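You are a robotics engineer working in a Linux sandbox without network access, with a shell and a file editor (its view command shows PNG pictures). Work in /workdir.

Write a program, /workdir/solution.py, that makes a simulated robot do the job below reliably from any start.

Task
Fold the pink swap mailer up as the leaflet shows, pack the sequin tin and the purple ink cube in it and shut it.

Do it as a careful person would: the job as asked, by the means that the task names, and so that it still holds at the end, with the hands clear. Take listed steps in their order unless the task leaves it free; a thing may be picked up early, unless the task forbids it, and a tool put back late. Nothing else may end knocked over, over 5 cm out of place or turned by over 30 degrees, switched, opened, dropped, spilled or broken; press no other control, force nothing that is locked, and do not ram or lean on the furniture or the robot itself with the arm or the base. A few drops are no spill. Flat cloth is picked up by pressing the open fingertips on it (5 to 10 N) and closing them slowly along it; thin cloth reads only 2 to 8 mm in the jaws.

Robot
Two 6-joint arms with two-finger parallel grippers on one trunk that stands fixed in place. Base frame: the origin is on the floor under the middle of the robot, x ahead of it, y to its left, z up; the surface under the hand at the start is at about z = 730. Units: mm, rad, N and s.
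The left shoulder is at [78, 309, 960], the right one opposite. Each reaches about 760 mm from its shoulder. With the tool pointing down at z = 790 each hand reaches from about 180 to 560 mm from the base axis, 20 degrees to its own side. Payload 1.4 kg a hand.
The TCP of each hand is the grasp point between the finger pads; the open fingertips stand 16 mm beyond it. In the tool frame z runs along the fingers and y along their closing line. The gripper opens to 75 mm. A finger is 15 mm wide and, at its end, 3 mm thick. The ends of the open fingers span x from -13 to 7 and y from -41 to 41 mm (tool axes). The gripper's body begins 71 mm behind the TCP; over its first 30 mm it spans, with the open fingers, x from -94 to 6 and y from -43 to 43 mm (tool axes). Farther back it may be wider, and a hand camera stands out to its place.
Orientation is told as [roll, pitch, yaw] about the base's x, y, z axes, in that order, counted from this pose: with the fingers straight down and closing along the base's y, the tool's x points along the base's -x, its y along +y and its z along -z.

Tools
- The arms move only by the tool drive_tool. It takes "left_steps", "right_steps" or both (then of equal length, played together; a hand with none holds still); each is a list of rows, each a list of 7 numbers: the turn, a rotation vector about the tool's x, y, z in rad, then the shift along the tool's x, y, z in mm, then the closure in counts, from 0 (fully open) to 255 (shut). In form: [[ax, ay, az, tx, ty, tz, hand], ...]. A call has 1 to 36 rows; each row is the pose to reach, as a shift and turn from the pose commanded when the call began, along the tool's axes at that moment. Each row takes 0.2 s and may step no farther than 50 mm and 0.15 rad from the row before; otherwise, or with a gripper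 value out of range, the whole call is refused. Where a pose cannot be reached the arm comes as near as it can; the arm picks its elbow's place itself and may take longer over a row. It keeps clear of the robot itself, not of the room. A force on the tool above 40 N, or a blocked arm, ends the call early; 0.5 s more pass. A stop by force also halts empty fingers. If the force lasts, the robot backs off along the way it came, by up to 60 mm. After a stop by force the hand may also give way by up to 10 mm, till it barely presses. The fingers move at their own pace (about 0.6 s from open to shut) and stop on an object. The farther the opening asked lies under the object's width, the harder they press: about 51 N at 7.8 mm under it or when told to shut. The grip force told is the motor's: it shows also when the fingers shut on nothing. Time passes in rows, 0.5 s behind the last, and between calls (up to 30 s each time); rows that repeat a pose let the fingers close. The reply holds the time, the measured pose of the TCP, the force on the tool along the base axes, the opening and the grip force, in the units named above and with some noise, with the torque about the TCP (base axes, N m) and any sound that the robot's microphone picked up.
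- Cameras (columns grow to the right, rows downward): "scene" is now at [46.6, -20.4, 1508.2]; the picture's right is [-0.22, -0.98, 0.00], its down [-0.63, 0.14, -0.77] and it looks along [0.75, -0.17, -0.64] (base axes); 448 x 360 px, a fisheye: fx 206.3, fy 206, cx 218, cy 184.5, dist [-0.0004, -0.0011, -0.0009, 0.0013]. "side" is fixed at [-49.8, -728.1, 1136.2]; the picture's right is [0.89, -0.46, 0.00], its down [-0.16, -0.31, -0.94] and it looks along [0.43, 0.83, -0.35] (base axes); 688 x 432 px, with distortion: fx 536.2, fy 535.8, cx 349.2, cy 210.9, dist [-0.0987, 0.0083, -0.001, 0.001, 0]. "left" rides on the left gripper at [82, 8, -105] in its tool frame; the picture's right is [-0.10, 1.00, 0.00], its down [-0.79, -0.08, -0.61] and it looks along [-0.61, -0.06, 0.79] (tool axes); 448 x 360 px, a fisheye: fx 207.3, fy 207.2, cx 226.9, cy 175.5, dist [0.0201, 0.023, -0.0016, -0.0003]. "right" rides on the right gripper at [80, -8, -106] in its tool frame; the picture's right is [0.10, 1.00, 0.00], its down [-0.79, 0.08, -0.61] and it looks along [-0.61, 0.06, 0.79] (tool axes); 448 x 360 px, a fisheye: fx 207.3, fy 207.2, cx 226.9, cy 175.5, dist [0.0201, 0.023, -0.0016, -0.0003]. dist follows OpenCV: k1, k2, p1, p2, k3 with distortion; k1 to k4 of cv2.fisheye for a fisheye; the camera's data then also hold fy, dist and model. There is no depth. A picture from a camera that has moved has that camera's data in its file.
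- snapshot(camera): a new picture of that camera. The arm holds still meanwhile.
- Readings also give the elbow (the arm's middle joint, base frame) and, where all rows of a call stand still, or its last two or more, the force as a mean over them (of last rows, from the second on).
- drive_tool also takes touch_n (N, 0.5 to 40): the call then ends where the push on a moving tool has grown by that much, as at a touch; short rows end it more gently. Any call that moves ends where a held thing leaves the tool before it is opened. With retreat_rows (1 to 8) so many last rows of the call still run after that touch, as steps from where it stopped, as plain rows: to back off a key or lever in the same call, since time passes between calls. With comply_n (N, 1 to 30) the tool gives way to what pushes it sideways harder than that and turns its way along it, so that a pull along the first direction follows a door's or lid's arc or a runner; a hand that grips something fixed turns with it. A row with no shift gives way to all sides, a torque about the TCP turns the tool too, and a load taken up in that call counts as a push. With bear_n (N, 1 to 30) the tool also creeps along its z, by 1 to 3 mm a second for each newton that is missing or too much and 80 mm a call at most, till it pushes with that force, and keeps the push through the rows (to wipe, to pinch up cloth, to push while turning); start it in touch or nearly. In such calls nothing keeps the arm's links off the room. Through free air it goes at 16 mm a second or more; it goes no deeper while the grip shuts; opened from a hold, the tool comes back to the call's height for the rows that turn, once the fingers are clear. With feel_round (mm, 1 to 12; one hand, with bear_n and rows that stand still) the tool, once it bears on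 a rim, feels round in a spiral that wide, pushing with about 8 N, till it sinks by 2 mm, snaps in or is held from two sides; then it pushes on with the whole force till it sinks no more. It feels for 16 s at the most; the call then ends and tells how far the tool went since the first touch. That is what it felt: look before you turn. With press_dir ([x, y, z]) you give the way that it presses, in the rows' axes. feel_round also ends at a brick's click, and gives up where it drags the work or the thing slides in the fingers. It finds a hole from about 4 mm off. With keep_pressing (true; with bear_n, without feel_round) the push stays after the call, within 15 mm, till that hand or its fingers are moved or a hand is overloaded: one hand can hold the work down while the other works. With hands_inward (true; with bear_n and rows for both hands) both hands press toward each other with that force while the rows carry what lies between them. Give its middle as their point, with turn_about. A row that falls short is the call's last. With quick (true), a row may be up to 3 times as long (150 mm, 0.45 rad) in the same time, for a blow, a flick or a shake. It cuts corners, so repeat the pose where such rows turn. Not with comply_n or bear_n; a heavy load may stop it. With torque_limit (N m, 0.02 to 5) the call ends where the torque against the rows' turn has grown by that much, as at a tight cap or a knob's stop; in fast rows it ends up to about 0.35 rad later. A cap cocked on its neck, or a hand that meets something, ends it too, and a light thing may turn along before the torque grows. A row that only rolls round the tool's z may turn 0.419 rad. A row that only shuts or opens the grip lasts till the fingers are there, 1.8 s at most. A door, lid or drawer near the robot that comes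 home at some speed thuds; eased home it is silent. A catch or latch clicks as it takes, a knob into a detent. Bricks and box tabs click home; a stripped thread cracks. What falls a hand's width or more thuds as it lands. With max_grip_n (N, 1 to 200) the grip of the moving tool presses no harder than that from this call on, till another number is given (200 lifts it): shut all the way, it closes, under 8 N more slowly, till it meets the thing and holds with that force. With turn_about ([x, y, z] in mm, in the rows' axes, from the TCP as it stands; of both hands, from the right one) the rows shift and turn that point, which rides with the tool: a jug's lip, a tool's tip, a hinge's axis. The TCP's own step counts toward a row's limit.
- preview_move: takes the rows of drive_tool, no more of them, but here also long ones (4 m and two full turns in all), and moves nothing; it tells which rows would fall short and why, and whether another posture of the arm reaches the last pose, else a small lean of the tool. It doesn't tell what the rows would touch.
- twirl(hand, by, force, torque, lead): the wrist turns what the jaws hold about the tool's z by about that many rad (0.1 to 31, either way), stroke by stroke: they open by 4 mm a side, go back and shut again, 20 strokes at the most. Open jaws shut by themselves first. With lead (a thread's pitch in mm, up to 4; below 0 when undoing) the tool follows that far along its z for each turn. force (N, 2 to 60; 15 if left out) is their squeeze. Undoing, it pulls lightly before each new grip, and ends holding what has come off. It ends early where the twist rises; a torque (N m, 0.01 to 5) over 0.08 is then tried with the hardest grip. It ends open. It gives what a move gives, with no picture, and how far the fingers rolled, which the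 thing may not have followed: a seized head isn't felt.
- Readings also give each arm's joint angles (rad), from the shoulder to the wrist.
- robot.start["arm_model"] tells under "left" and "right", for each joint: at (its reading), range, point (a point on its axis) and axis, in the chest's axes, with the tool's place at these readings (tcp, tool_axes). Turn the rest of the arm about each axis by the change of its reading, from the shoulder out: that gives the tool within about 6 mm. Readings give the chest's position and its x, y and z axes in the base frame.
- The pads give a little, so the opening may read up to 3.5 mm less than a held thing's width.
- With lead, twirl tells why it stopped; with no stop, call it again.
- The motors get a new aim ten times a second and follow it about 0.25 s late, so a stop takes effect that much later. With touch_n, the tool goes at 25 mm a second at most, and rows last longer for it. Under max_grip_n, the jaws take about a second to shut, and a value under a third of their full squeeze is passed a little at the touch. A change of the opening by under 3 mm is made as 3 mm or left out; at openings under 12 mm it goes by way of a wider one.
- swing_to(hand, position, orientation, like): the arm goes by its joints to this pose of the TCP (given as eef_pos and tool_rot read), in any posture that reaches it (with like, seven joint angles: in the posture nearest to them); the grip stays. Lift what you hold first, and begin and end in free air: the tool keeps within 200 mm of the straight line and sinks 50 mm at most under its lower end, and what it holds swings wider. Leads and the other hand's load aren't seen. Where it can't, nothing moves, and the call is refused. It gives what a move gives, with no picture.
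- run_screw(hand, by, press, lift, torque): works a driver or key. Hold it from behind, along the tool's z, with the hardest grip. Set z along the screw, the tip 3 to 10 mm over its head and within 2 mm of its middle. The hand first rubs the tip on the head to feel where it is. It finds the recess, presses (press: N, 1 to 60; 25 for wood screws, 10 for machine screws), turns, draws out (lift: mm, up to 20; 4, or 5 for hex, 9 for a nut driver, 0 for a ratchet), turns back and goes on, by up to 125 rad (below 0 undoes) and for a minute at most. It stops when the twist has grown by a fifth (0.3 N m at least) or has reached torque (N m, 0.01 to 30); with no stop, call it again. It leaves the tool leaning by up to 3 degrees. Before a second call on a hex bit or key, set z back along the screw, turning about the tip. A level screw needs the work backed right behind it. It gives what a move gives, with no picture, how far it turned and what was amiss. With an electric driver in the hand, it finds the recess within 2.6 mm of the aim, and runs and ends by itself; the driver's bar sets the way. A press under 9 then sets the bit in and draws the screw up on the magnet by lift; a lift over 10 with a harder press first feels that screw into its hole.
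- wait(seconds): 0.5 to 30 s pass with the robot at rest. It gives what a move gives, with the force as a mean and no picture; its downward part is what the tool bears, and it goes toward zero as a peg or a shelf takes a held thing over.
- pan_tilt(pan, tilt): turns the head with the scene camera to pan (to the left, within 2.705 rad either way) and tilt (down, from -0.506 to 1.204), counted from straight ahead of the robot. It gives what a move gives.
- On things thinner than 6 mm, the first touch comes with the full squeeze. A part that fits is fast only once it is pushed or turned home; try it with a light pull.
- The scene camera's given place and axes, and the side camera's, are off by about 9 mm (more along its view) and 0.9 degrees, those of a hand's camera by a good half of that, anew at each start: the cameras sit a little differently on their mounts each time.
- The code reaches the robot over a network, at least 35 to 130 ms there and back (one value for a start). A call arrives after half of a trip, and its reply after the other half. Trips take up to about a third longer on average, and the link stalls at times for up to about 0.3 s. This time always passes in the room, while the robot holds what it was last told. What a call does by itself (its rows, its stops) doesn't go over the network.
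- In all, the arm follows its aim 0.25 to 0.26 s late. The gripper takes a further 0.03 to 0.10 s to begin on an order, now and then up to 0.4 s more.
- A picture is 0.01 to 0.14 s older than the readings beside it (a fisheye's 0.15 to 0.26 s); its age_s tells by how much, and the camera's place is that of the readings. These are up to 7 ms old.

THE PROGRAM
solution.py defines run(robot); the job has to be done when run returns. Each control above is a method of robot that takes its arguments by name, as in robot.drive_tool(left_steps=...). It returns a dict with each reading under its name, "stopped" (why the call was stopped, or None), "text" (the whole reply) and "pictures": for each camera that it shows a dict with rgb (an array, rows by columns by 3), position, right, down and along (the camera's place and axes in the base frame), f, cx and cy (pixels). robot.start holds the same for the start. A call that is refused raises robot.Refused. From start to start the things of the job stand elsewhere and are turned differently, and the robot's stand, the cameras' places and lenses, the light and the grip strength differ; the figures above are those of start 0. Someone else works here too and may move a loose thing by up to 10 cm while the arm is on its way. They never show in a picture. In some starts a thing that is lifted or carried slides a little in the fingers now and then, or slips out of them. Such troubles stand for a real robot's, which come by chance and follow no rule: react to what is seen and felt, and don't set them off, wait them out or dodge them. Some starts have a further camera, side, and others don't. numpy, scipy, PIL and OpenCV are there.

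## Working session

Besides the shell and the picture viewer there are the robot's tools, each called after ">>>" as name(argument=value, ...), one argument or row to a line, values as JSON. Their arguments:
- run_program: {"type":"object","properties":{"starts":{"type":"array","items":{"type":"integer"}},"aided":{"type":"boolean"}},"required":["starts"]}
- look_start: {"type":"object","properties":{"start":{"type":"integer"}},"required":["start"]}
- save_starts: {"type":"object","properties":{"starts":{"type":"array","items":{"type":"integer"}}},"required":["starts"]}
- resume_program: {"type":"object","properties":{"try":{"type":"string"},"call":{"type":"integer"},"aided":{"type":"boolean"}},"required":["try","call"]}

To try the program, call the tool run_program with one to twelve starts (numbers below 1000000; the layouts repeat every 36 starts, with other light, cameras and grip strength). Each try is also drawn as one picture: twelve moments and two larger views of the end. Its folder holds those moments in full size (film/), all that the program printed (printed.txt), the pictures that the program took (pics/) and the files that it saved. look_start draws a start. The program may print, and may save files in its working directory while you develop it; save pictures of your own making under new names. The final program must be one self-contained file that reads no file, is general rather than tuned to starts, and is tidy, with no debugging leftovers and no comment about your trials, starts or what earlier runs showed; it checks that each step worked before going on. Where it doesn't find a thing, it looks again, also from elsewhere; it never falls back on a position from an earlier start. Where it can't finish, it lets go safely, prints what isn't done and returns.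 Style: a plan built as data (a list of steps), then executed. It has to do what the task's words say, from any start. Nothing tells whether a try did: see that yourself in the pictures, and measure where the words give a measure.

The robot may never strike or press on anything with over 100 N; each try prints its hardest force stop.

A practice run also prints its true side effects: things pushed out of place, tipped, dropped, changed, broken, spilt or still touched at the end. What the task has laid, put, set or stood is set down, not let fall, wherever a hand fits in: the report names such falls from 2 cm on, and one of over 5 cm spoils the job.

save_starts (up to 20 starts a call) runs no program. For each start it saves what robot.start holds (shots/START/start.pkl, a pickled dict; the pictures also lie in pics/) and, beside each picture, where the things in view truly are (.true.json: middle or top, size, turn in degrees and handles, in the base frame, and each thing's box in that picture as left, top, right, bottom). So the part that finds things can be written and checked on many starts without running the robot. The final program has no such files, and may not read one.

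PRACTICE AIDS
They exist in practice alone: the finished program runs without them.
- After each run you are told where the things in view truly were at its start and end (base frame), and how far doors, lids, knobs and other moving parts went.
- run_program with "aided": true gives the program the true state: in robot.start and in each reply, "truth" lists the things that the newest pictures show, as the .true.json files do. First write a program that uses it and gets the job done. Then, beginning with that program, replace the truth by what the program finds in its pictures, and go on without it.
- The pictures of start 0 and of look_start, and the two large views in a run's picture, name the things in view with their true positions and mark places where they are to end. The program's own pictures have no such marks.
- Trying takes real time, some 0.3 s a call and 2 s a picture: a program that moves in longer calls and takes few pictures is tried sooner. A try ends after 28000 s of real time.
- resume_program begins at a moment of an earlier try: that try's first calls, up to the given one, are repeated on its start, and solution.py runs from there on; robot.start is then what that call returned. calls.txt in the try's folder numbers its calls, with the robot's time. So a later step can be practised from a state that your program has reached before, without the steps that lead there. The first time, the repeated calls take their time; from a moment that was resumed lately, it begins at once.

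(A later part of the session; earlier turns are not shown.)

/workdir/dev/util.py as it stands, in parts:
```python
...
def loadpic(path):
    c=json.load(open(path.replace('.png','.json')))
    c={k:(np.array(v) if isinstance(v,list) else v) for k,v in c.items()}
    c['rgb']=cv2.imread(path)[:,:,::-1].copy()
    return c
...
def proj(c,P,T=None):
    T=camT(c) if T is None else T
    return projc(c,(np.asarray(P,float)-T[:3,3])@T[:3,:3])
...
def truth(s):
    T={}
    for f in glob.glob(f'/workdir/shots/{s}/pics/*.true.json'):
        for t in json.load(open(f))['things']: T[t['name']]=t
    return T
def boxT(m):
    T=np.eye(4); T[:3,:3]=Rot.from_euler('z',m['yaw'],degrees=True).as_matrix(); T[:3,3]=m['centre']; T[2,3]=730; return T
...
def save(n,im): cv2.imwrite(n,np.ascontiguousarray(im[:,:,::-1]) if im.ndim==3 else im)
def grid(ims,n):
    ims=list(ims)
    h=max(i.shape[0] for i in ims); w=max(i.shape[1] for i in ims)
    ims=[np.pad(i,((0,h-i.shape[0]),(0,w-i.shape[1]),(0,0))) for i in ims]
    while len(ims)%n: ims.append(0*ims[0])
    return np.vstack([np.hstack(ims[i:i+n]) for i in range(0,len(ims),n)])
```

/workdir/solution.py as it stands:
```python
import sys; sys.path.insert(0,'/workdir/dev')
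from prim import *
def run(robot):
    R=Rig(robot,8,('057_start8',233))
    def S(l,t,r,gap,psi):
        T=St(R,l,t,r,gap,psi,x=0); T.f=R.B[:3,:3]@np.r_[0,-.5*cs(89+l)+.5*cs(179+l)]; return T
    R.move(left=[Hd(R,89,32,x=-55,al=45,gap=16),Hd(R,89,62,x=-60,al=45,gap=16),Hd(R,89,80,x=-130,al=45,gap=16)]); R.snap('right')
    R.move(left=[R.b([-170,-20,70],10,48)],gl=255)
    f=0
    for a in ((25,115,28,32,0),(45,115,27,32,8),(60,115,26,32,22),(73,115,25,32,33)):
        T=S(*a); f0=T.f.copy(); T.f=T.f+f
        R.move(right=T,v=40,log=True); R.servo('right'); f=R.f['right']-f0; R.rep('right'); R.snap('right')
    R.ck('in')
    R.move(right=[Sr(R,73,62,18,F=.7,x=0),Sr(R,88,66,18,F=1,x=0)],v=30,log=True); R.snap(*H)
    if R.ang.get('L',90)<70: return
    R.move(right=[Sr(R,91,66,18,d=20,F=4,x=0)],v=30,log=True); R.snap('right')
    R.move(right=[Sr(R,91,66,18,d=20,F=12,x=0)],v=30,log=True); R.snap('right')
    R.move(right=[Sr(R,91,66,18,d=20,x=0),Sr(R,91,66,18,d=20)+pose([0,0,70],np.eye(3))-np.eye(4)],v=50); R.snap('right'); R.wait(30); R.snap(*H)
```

```bash
cd /workdir && python3 - <<'E'
import pickle,numpy as np
d=pickle.load(open('shots/8/start.pkl','rb'))
print([k for k in d]); print({k:(v if k!='rgb' else v.shape) for k,v in d['pictures']['scene'].items()})
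print(d['arm_model']['left'])
E
grep -l "pan_tilt" runs/*/solution.py | tr '\n' ' '; ls /tmp/*.pkl
```

```text
['stopped', 'text', 't', 'left_eef_pos', 'left_tool_rot', 'left_force', 'left_wrist_torque', 'left_finger_gap', 'left_grip_force', 'left_joint angles', 'left_elbow', 'right_eef_pos', 'right_tool_rot', 'right_force', 'right_wrist_torque', 'right_finger_gap', 'right_grip_force', 'right_joint angles', 'right_elbow', 'chest position', 'chest axes', 'head pan, tilt', 'pictures', 'arm_model']
{'position': array([  45.8,   15.7, 1504.8]), 'right': array([ 0.1679, -0.9858,  0.    ]), 'down': array([-0.6594, -0.1123, -0.7434]), 'along': array([ 0.7328,  0.1248, -0.6689]), 'f': 206.3, 'cx': 218.0, 'cy': 184.5, 'fy': 206.0, 'dist': array([-0.0004, -0.0011, -0.0009,  0.0013]), 'model': 'fisheye', 'age_s': 0.245, 'rgb': (360, 448, 3)}
{'at': [0.26791, 0.21712, 0.0, 1.59244, 1.33396, 1.56172, 0.26058], 'range': [[-2.58309, 3.01942], [-1.53589, 2.05949], [0.0, 0.0], [0.03491, 3.05433], [-1.53589, 1.53589], [0.03491, 3.10669], [-2.05949, 2.05949]], 'point': [[60.0, 300.0, -40.9], [79.3, 294.7, 0.0], [79.3, 294.7, 0.0], [134.1, 279.6, 257.8], [377.4, 212.9, 258.1], [415.3, 202.5, 184.1], [377.1, 212.6, 148.8]], 'axis': [[0.0, 0.0, -1.0], [0.2647, 0.9643, 0.0], [0.0, 0.0, 0.0], [0.2647, 0.9643, 0.0], [0.2647, 0.9643, 0.0], [0.9643, -0.2647, -0.0019], [0.0043, 0.0083, 1.0]], 'slides': [False, False, False, False, False, False, False], 'tcp': [332.5, 211.9, 18.0], 'tool_axes': [[-1.0, 0.0073, 0.0042], [0.0073, 0.9999, -0.0083], [-0.0043, -0.0083, -1.0]]}
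runs/003_start0/solution.py runs/004_start0/solution.py runs/004_start2/solution.py runs/004_start8/solution.py runs/005_start2/solution.py runs/005_start8/solution.py /tmp/cal1.pkl
/tmp/ck_100.pkl
/tmp/ck_101.pkl
/tmp/ck_102.pkl
/tmp/ck_103.pkl
/tmp/ck_104.pkl
/tmp/ck_105.pkl
/tmp/ck_106.pkl
/tmp/ck_107.pkl
/tmp/ck_108.pkl
/tmp/ck_109.pkl
/tmp/ck_110.pkl
/tmp/ck_111.pkl
/tmp/ck_112.pkl
/tmp/ck_113.pkl
/tmp/ck_114.pkl
/tmp/ck_115.pkl
/tmp/ck_116.pkl
/tmp/ck_117.pkl
/tmp/ck_118.pkl
/tmp/ck_119.pkl
/tmp/ck_120.pkl
/tmp/ck_121.pkl
/tmp/ck_122.pkl
/tmp/ck_123.pkl
/tmp/ck_124.pkl
/tmp/ck_125.pkl
/tmp/ck_126.pkl
/tmp/ck_127.pkl
/tmp/ck_128.pkl
/tmp/ck_129.pkl
/tmp/ck_130.pkl
/tmp/ck_131.pkl
/tmp/ck_132.pkl
/tmp/ck_133.pkl
/tmp/ck_134.pkl
/tmp/ck_135.pkl
/tmp/ck_136.pkl
/tmp/ck_137.pkl
/tmp/ck_138.pkl
/tmp/ck_139.pkl
/tmp/ck_140.pkl
/tmp/ck_141.pkl
/tmp/ck_142.pkl
/tmp/ck_143.pkl
/tmp/ck_144.pkl
/tmp/ck_145.pkl
/tmp/ck_146.pkl
/tmp/ck_147.pkl
/tmp/ck_148.pkl
/tmp/ck_149.pkl
/tmp/ck_150.pkl
/tmp/ck_151.pkl
/tmp/ck_152.pkl
/tmp/ck_153.pkl
/tmp/ck_154.pkl
/tmp/ck_155.pkl
/tmp/ck_156.pkl
/tmp/ck_157.pkl
/tmp/ck_158.pkl
/tmp/ck_159.pkl
/tmp/ck_160.pkl
/tmp/ck_161.pkl
/tmp/ck_162.pkl
/tmp/ck_163.pkl
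/tmp/ck_164.pkl
/tmp/ck_165.pkl
/tmp/ck_166.pkl
/tmp/ck_167.pkl
/tmp/ck_168.pkl
/tmp/ck_169.pkl
/tmp/ck_170.pkl
/tmp/ck_171.pkl
/tmp/ck_172.pkl
/tmp/ck_173.pkl
/tmp/ck_174.pkl
/tmp/ck_175.pkl
/tmp/ck_176.pkl
/tmp/ck_177.pkl
/tmp/ck_178.pkl
/tmp/ck_179.pkl
/tmp/ck_180.pkl
/tmp/ck_181.pkl
/tmp/ck_182.pkl
/tmp/ck_183.pkl
/tmp/ck_184.pkl
/tmp/ck_185.pkl
/tmp/ck_186.pkl
/tmp/ck_187.pkl
/tmp/ck_188.pkl
/tmp/ck_189.pkl
/tmp/ck_190.pkl
/tmp/ck_191.pkl
/tmp/ck_192.pkl
/tmp/ck_193.pkl
/tmp/ck_194.pkl
/tmp/ck_195.pkl
/tmp/ck_196.pkl
/tmp/ck_197.pkl
/tmp/ck_198.pkl
/tmp/ck_199.pkl
/tmp/ck_200.pkl
/tmp/ck_201.pkl
/tmp/ck_202.pkl
/tmp/ck_203.pkl
/tmp/ck_204.pkl
/tmp/ck_205.pkl
/tmp/ck_206.pkl
/tmp/ck_207.pkl
/tmp/ck_208.pkl
/tmp/ck_209.pkl
/tmp/ck_210.pkl
/tmp/ck_211.pkl
/tmp/ck_212.pkl
/tmp/ck_213.pkl
/tmp/ck_214.pkl
/tmp/ck_215.pkl
/tmp/ck_216.pkl
/tmp/ck_217.pkl
/tmp/ck_218.pkl
/tmp/ck_219.pkl
/tmp/ck_220.pkl
/tmp/ck_221.pkl
/tmp/ck_222.pkl
/tmp/ck_223.pkl
/tmp/ck_224.pkl
/tmp/ck_225.pkl
/tmp/ck_226.pkl
/tmp/ck_227.pkl
/tmp/ck_228.pkl
/tmp/ck_229.pkl
/tmp/ck_230.pkl
/tmp/ck_231.pkl
/tmp/ck_232.pkl
/tmp/ck_233.pkl
/tmp/ck_234.pkl
/tmp/ck_235.pkl
/tmp/ck_236.pkl
/tmp/ck_237.pkl
/tmp/ck_238.pkl
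/tmp/ck_239.pkl
/tmp/ck_240.pkl
/tmp/ck_241.pkl
/tmp/ck_242.pkl
/tmp/ck_243.pkl
/tmp/ck_244.pkl
/tmp/ck_245.pkl
/tmp/ck_246.pkl
/tmp/ck_247.pkl
/tmp/ck_248.pkl
/tmp/ck_249.pkl
/tmp/ck_250.pkl
/tmp/ck_251.pkl
/tmp/ck_252.pkl
/tmp/ck_253.pkl
/tmp/ck_254.pkl
/tmp/ck_255.pkl
/tmp/ck_256.pkl
/tmp/ck_257.pkl
/tmp/ck_258.pkl
/tmp/ck_259.pkl
/tmp/ck_260.pkl
/tmp/ck_261.pkl
/tmp/ck_262.pkl
/tmp/ck_263.pkl
/tmp/ck_264.pkl
/tmp/ck_265.pkl
/tmp/ck_28.pkl
/tmp/ck_29.pkl
/tmp/ck_30.pkl
/tmp/ck_31.pkl
/tmp/ck_32.pkl
/tmp/ck_33.pkl
/tmp/ck_34.pkl
/tmp/ck_35.pkl
/tmp/ck_36.pkl
/tmp/ck_37.pkl
/tmp/ck_38.pkl
/tmp/ck_39.pkl
/tmp/ck_40.pkl
/tmp/ck_41.pkl
/tmp/ck_42.pkl
/tmp/ck_43.pkl
/tmp/ck_44.pkl
/tmp/ck_45.pkl
/tmp/ck_46.pkl
/tmp/ck_47.pkl
/tmp/ck_48.pkl
/tmp/ck_49.pkl
/tmp/ck_50.pkl
/tmp/ck_51.pkl
/tmp/ck_52.pkl
/tmp/ck_53.pkl
/tmp/ck_54.pkl
/tmp/ck_55.pkl
/tmp/ck_56.pkl
/tmp/ck_57.pkl
/tmp/ck_58.pkl
/tmp/ck_59.pkl
/tmp/ck_60.pkl
/tmp/ck_61.pkl
/tmp/ck_62.pkl
/tmp/ck_63.pkl
/tmp/ck_64.pkl
/tmp/ck_65.pkl
/tmp/ck_66.pkl
/tmp/ck_67.pkl
/tmp/ck_68.pkl
/tmp/ck_69.pkl
/tmp/ck_70.pkl
/tmp/ck_71.pkl
/tmp/ck_72.pkl
/tmp/ck_73.pkl
/tmp/ck_74.pkl
/tmp/ck_75.pkl
/tmp/ck_76.pkl
/tmp/ck_77.pkl
/tmp/ck_78.pkl
/tmp/ck_79.pkl
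/tmp/ck_80.pkl
/tmp/ck_81.pkl
/tmp/ck_82.pkl
/tmp/ck_83.pkl
/tmp/ck_84.pkl
/tmp/ck_85.pkl
/tmp/ck_86.pkl
/tmp/ck_87.pkl
/tmp/ck_88.pkl
/tmp/ck_89.pkl
/tmp/ck_90.pkl
/tmp/ck_91.pkl
/tmp/ck_92.pkl
/tmp/ck_93.pkl
/tmp/ck_94.pkl
/tmp/ck_95.pkl
/tmp/ck_96.pkl
/tmp/ck_97.pkl
/tmp/ck_98.pkl
/tmp/ck_99.pkl
/tmp/ck_B.pkl
/tmp/ck_back.pkl
/tmp/ck_ear.pkl
/tmp/ck_ears.pkl
/tmp/ck_edge.pkl
/tmp/ck_flat.pkl
/tmp/ck_front.pkl
/tmp/ck_in.pkl
/tmp/ck_over.pkl
/tmp/ck_side.pkl
/tmp/ck_strad.pkl
/tmp/ck_tuck.pkl
/tmp/ck_under.pkl
/tmp/ck_wings.pkl
```

```bash
cd /workdir && rm /tmp/ck_*.pkl; for r in 036 037 038 047 048 049; do echo "## $r"; tail -n +3 runs/${r}_start8/solution.py; done
```

```text
## 036
cs=lambda a:np.array((np.cos(np.radians(a)),np.sin(np.radians(a))))
def run(robot):
    R=Rig(robot,8,('027_start8',43))
    R.drag([0,170],[0,-70],(385,-50,18)); R.B=boxT(dict(yaw=5,centre=[386,-40,0])); R.snap('left','right'); R.ck('flat')
    Q=lambda x,y,z,f=0:R.b([x,y,z],70,38,f=(0,0,-f))
    P=lambda y,z,f=(0,0,0),t=2:R.b([0,y,z],-90,t,90,tp=(1.25,18.4,16),f=f)
    R.move(left=[P(246,30)],right=[Q(0,62,40)],gl=128,gr=255)
    R.move(right=[Q(0,62,3),Q(0,62,3,20)],v=60)
    R.move(left=[P(246,12),P(246,0),P(246,0,(0,0,-3)),P(240.5,0,(0,-4,-3))],v=40,log=True)
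    def A(a,N=4,T=.45,r=141):
        c,s=cs(a); return P(240.4-r+r*c,r*s,(0,-N*c-T*s,-N*s+T*c))
    R.move(left=[A(a) for a in (0,3,10,20,30,40,48)],v=100,log=True); R.snap('left','right')
    R.move(left=[A(48,0,0),A(45,0,0,160),P(255,70)],df=9); R.snap('left','right')
    def G(hinge,a,d=10,p=0): return R.b([0,*(hinge+d*cs(a)+[0,.75])],-90,90-a,90,f=(0,*p*cs(a+8)))
    h=np.array([99,0])+99.5*cs(10)
    R.move(left=[G(h+[45,10],35)],gl=85)
    R.move(left=[G(h+[30,1],35),G(h+[0,1],35)],v=50,log=True); R.snap('left')
    R.move(gl=255,hold=4,log=True); R.snap('left','right'); R.ck('tuck')
    R.move(right=[Q(0,62,3),Q(0,62,20),Q(0,-70,20),Q(0,-70,3),Q(0,-70,3,20)],v=80)
    def C(f,b,l,t,p=0): return G(np.array([-51,0])+102*cs(f)+48*cs(f+b)+99.5*cs(f+b+l),f+b+l+t,p=p)
    R.move(left=[C(5,12,12,10),C(30,8,5,0,2),C(45,8,5,0,3),C(58,8,3,0,4)],log=True); R.snap('left','right')
    R.move(left=[C(45,10,8,0),C(30,20,8,0),C(10,30,8,0)],log=True)
    R.move(right=[Q(0,-70,3),Q(0,-60,40)],left=[C(5,30,8,0),C(0,35,8,0)]); R.snap('left','right')
    R.move(right=[Q(0,-15,20),Q(0,-15,3),Q(0,-15,3,20)],v=80)
    R.move(left=[C(0,55,12,0,3),C(0,72,12,-5,4),C(0,88,12,-12,4)],log=True); R.snap('left','right')
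    R.move(left=[C(0,70,10,-5),C(0,45,10,0)],log=True)
    R.move(gl=100,hold=2); T=R.aim('left'); R.move(left=[T@pose([0,0,-60],np.eye(3))]); R.snap('left','right')
## 037
cs=lambda a:np.array((np.cos(np.radians(a)),np.sin(np.radians(a))))
def run(robot):
    R=Rig(robot,8,('036_start8',70)); R.B=boxT(dict(yaw=0,centre=[395,-10,0]))
    Q=lambda x,y,z,f=0:R.b([x,y,z],70,38,f=(0,0,-f))
    def G(hinge,a,d=10,p=0): return R.b([0,*(hinge+d*cs(a)+[0,.75])],-90,90-a,90,f=(0,*p*cs(a+8)))
    def C(f,b,l,t,p=0): return G(np.array([-51,0])+102*cs(f)+48*cs(f+b)+99.5*cs(f+b+l),f+b+l+t,p=p)
    R.move(left=[C(0,5,15,15)]); R.snap('right')
    R.move(right=[Q(0,10,30),Q(0,10,3),Q(0,10,3,20)],v=80)
    R.move(left=[C(0,30,12,0,2),C(0,55,12,0,3),C(0,72,12,-5,4),C(0,88,12,-12,4)],log=True); R.snap('left','right')
    R.move(left=[C(0,70,10,-5),C(0,45,10,0)],log=True)
    R.move(gl=100,hold=2); T=R.aim('left'); R.move(left=[T@pose([0,0,-60],np.eye(3))]); R.snap('left','right'); R.ck('back')
    def F(w,r,off=0,x=68,lean=None,f=(0,0,0)):
        c,s=cs(w); return R.b([x,-51-r*c,r*s+1],90,90-w if lean is None else lean,-90,tp=(1.25,off,16),f=f)
    R.move(right=[Q(0,10,3),Q(0,0,50),F(25,80,-15,lean=55)]); R.move(gr=153,gl=255)
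    R.move(right=[F(2,58,-15,lean=55),F(4,33,-15,lean=55)],v=40); R.snap('right')
    R.move(right=[F(35,24)],gr=255,hold=3,v=30,log=True); R.snap('right')
    def S(w,r=38,off=3,lean=45,k=1):
        c,s=cs(w); F=k*(20+.75*w)/r; return R.b([58,51+r*c+off*s,r*s-off*c+1],-90,lean,90,f=(0,-F*s,F*c))
    R.move(left=[R.b([58,230,120],-90,55,90),R.b([58,215,20],-90,58,90),S(25,r=55,lean=58,k=0)]); R.snap('left','right')
    B=R.B
    for ws in ((45,60,80,95),(110,125,137),(145,)):
        R.move(left=[S(w,lean=np.interp(w,[60,130],[58,35])) for w in ws],right=[F(35,24,f=(0,2,-2)) for w in ws],log=True); R.snap('left','right'); R.B=B
    R.wait(20); R.snap('right'); R.B=B
    R.move(left=[S(120,k=.3),S(90,k=0),S(70,r=70,k=0,lean=55),R.b([58,200,60],-90,50,90)],right=[F(35,24)]*4); R.snap('left','right'); R.ck('over')
## 038
cs=lambda a:np.array((np.cos(np.radians(a)),np.sin(np.radians(a))))
def run(robot):
    R=Rig(robot,8,('037_start8',81))
    Q=lambda x,y,z,f=0:R.b([x,y,z],70,38,f=(0,0,-f))
    Q2=lambda x,y,z,f=0,g=0:R.b([x,y,z],90,52,-90,f=(0,g,-f))
    def S(w,r=38,off=3,lean=45,k=1):
        c,s=cs(w); F=k*(20+.75*w)/r; return R.b([58,51+r*c+off*s,r*s-off*c+1],-90,lean,90,f=(0,-F*s,F*c))
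    R.move(right=[Q(0,10,3),Q(0,0,40),Q2(64,-40,20),Q2(64,-40,3),Q2(64,-40,3,12)],log=True); R.move(gl=255)
    R.move(left=[R.b([58,230,120],-90,55,90),R.b([58,215,20],-90,58,90),S(25,r=55,lean=58,k=0)]); R.snap('left','right')
    B=R.B
    for ws in ((45,60,80,95),(110,125),(137,),(145,)):
        R.move(left=[S(w,lean=np.interp(w,[60,130],[58,35])) for w in ws],log=True); R.snap('left','right'); R.B=B
    R.wait(20); R.snap('right'); R.B=B
    R.move(left=[S(120,k=.3),S(90,k=0),S(70,r=70,k=0,lean=55),R.b([58,200,60],-90,50,90)]); R.snap('left','right'); R.ck('over')
## 047
def run(robot):
    R=Rig(robot,8,('038_start8',95))
    def S(w,r=38,off=3,lean=45,k=1,F=None):
        c,s=cs(w); F=F or k*(20+.75*w)/r; return R.b([58,51+r*c+off*s,r*s-off*c+1],-90,lean,90,f=(0,-F*s,F*c))
    B=R.B
    R.move(left=[S(145,lean=35,F=4),S(152,lean=35,F=6)],log=True); R.snap('right'); R.B=B
    R.move(left=[S(155,lean=35,F=9)],log=True); R.snap('right'); R.B=B
    R.move(left=[S(155,lean=35,F=12)],log=True); R.snap('right'); R.B=B
    R.wait(20); R.snap('right','left'); R.B=B
    R.move(left=[S(145,lean=35),S(120,k=.3),S(90,k=0),S(70,r=70,k=0,lean=55),R.b([58,200,60],-90,50,90)]); R.snap('left','right'); R.ck('over')
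    R.wait(30); R.snap('right')
## 048
def run(robot):
    R=Rig(robot,8,('047_start8',101))
    def S(w,r=38,off=3,lean=45,k=1,F=None):
        c,s=cs(w); F=F or k*(20+.75*w)/r; return R.b([58,51+r*c+off*s,r*s-off*c+1],-90,lean,90,f=(0,-F*s,F*c))
    B=R.B
    R.move(left=[S(151,lean=35,F=6)],log=True); R.wait(12); R.snap('right'); R.B=B
    R.move(left=[S(145,lean=35),S(120,k=.3),S(90,k=0),S(70,r=70,k=0,lean=55),R.b([58,200,60],-90,50,90)]); R.snap('left','right')
    Q2=lambda x,y,z,f=0,g=0:R.b([x,y,z],90,52,-90,f=(0,g,-f))
    def F(w,r,off=0,x=68,lean=None,f=(0,0,0)):
        c,s=cs(w); return R.b([x,-51-r*c,r*s+1],90,90-w if lean is None else lean,-90,tp=(1.25,off,16),f=f)
    R.move(left=R.nat('left',[330,300,150],15))
    R.move(right=[Q2(64,-40,3),Q2(64,-50,40),F(25,80,-15,lean=55)]); R.move(gr=153)
    R.move(right=[F(2,58,-15,lean=55),F(4,33,-15,lean=55)],v=40)
    R.move(right=[F(35,24)],gr=255,hold=3,v=30)
    R.move(right=[F(w,24) for w in (55,75)])
    P=[F(80,24)]; B0=R.B; B1=boxT(dict(yaw=-70,centre=[430,0,0]))
    for t in (.15,.3,.45,.6,.8,1): R.B=lerp(B0,B1,t); P.append(F(90,24,f=(0,0,-1)))
    R.move(right=P,log=True,hold=20); R.move(right=[F(70,24),F(55,24)])
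    R.move(gr=100,hold=2); T=R.aim('right'); R.move(right=[T@pose([0,0,-50],np.eye(3)),R.nat('right',[350,-200,120],20)]); R.snap('right','left')
    R.move(left=[Hd(R,56,80,gap=40),Hd(R,56,24)])
    R.move(gl=255,hold=3); R.move(left=[Hd(R,75,24)]); R.B=boxT(dict(yaw=-90,centre=[430,0,0])); R.move(left=[Hd(R,90,24)],log=True); R.snap('left','right'); R.ck('B')
    ears(R,'right',88); R.ck('ears'); side(R,'right'); R.ck('side')
    R.move(right=[Side(R,1,78.5,16,0,50,0),Side(R,1,78.5,80,0,50,0)],v=60); R.snap('right','left')
## 049
def run(robot):
    R=Rig(robot,8,('048_start8',134)); h='right'
    N=lambda x,y,z,f=0:R.b([x,y,z],180,52,-105,f=(0,-f,0))
    R.move(right=[R.b([170,30,60],172,48,-105),R.b([160,90,28],172,50,-105),N(74,85,28)])
    R.move(right=[N(74,58,28),N(74,52,28,1.5)],v=40,hold=3,log=True); R.snap(*H)
    R.move(right=[N(74,60,28),N(74,85,28),R.b([160,90,28],172,50,-105),R.b([170,30,60],172,48,-90),R.b([170,-20,50],170,40)],v=60); R.snap(*H)
    side(R,'right'); R.ck('side')
    R.move(right=[Side(R,1,78.5,16,0,50,0),Side(R,1,78.5,80,0,50,0)],v=60); R.snap('right','left')
```

```bash
cd /workdir && cat > /tmp/t.py <<'E'
import sys; sys.path.insert(0,'/workdir/dev')
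from util import *
fs=[sorted(glob.glob('runs/048_start8/pics/*png'))[i] for i in (2,5,9,10)]+[sorted(glob.glob('runs/054_start8/pics/*left.png'))[1],'shots/27/pics/000_right.png']
o=[]
for f in fs:
    im=loadpic(f)['rgb']; L=np.log(cv2.GaussianBlur(im.astype(np.float32),(0,0),.7)+12)
    m=L[...,0]*.6+L[...,2]*.4-L[...,1]
    o+=[im,cv2.applyColorMap(np.uint8(np.clip((m+.2)/.6*255,0,255)),cv2.COLORMAP_JET)[:,:,::-1]]
save('/tmp/a.jpg',grid(o,4))
for s in range(36):
    B=boxT(truth(s)['pink swap mailer']); r=[]
    for h in ('scene','left','right'):
        c=loadpic(f'shots/{s}/pics/000_{h}.png')
        def col(P):
            uv=proj(c,np.c_[P,np.zeros(len(P))]@B[:3,:3].T+B[:3,3]).astype(int); k=(uv[:,0]>=0)&(uv[:,0]<448)&(uv[:,1]>=0)&(uv[:,1]<360)
            v=c['rgb'][uv[k,1],uv[k,0]]; v=v[v.max(1)>90]; return np.median(v,0).astype(int) if len(v)>20 else np.zeros(3,int)
        g=np.random.default_rng(0); a=g.uniform(0,7,300)
        p=col(g.uniform([-60,-60],[60,180],(200,2))); t=col(np.c_[np.cos(a),np.sin(a)]*215+[0,50])
        M=lambda v:round(float(np.log(v+12)@[.6,-1,.4]),2)
        if h!='left': r.append(f'{p}{t} {M(p)} {M(t)}')
    if s%2: print(s,*r)
E
python3 /tmp/t.py
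```

```text
1 [230 172 181][141 150 137] 0.18 -0.07 [218 149 155][137 141 127] 0.23 -0.05
3 [223 157 159][129 137 120] 0.2 -0.08 [240 161 161][218 224 192] 0.23 -0.07
5 [223 166 168][157 178 156] 0.17 -0.12 [224 170 173][170 181 161] 0.16 -0.08
7 [200 143 143][122 135 115] 0.19 -0.11 [190 134 135][125 131 115] 0.2 -0.07
9 [223 166 175][143 162 148] 0.19 -0.1 [207 149 156][141 150 137] 0.2 -0.07
11 [255 196 190][154 166 139] 0.14 -0.11 [255 203 199][167 182 153] 0.12 -0.11
13 [234 213 212][197 218 190] 0.05 -0.11 [255 214 217][197 213 188] 0.11 -0.09
15 [254 181 190][171 183 168] 0.21 -0.07 [245 177 175][169 180 155] 0.18 -0.09
17 [222 160 163][152 164 147] 0.19 -0.08 [204 146 145][143 140 119] 0.19 -0.05
19 [249 195 206][150 172 158] 0.16 -0.11 [243 181 181][151 167 144] 0.17 -0.11
21 [219 150 144][136 141 116] 0.2 -0.09 [229 157 148][139 142 115] 0.19 -0.09
23 [255 202 205][185 204 180] 0.14 -0.1 [253 199 208][178 207 188] 0.15 -0.12
25 [154 108 107][124 132 116] 0.19 -0.08 [174 121 118][146 136 108] 0.19 -0.04
27 [251 212 221][196 212 194] 0.11 -0.08 [242 172 173][184 198 173] 0.2 -0.09
29 [254 184 178][169 179 148] 0.17 -0.1 [236 195 199][173 195 171] 0.12 -0.12
31 [231 183 181][166 186 160] 0.13 -0.12 [231 199 204][179 198 177] 0.09 -0.1
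33 [251 179 174][161 172 144] 0.18 -0.1 [253 193 198][164 181 160] 0.16 -0.1
35 [233 166 169][172 183 163] 0.2 -0.08 [255 194 207][214 217 216] 0.18 -0.01
```

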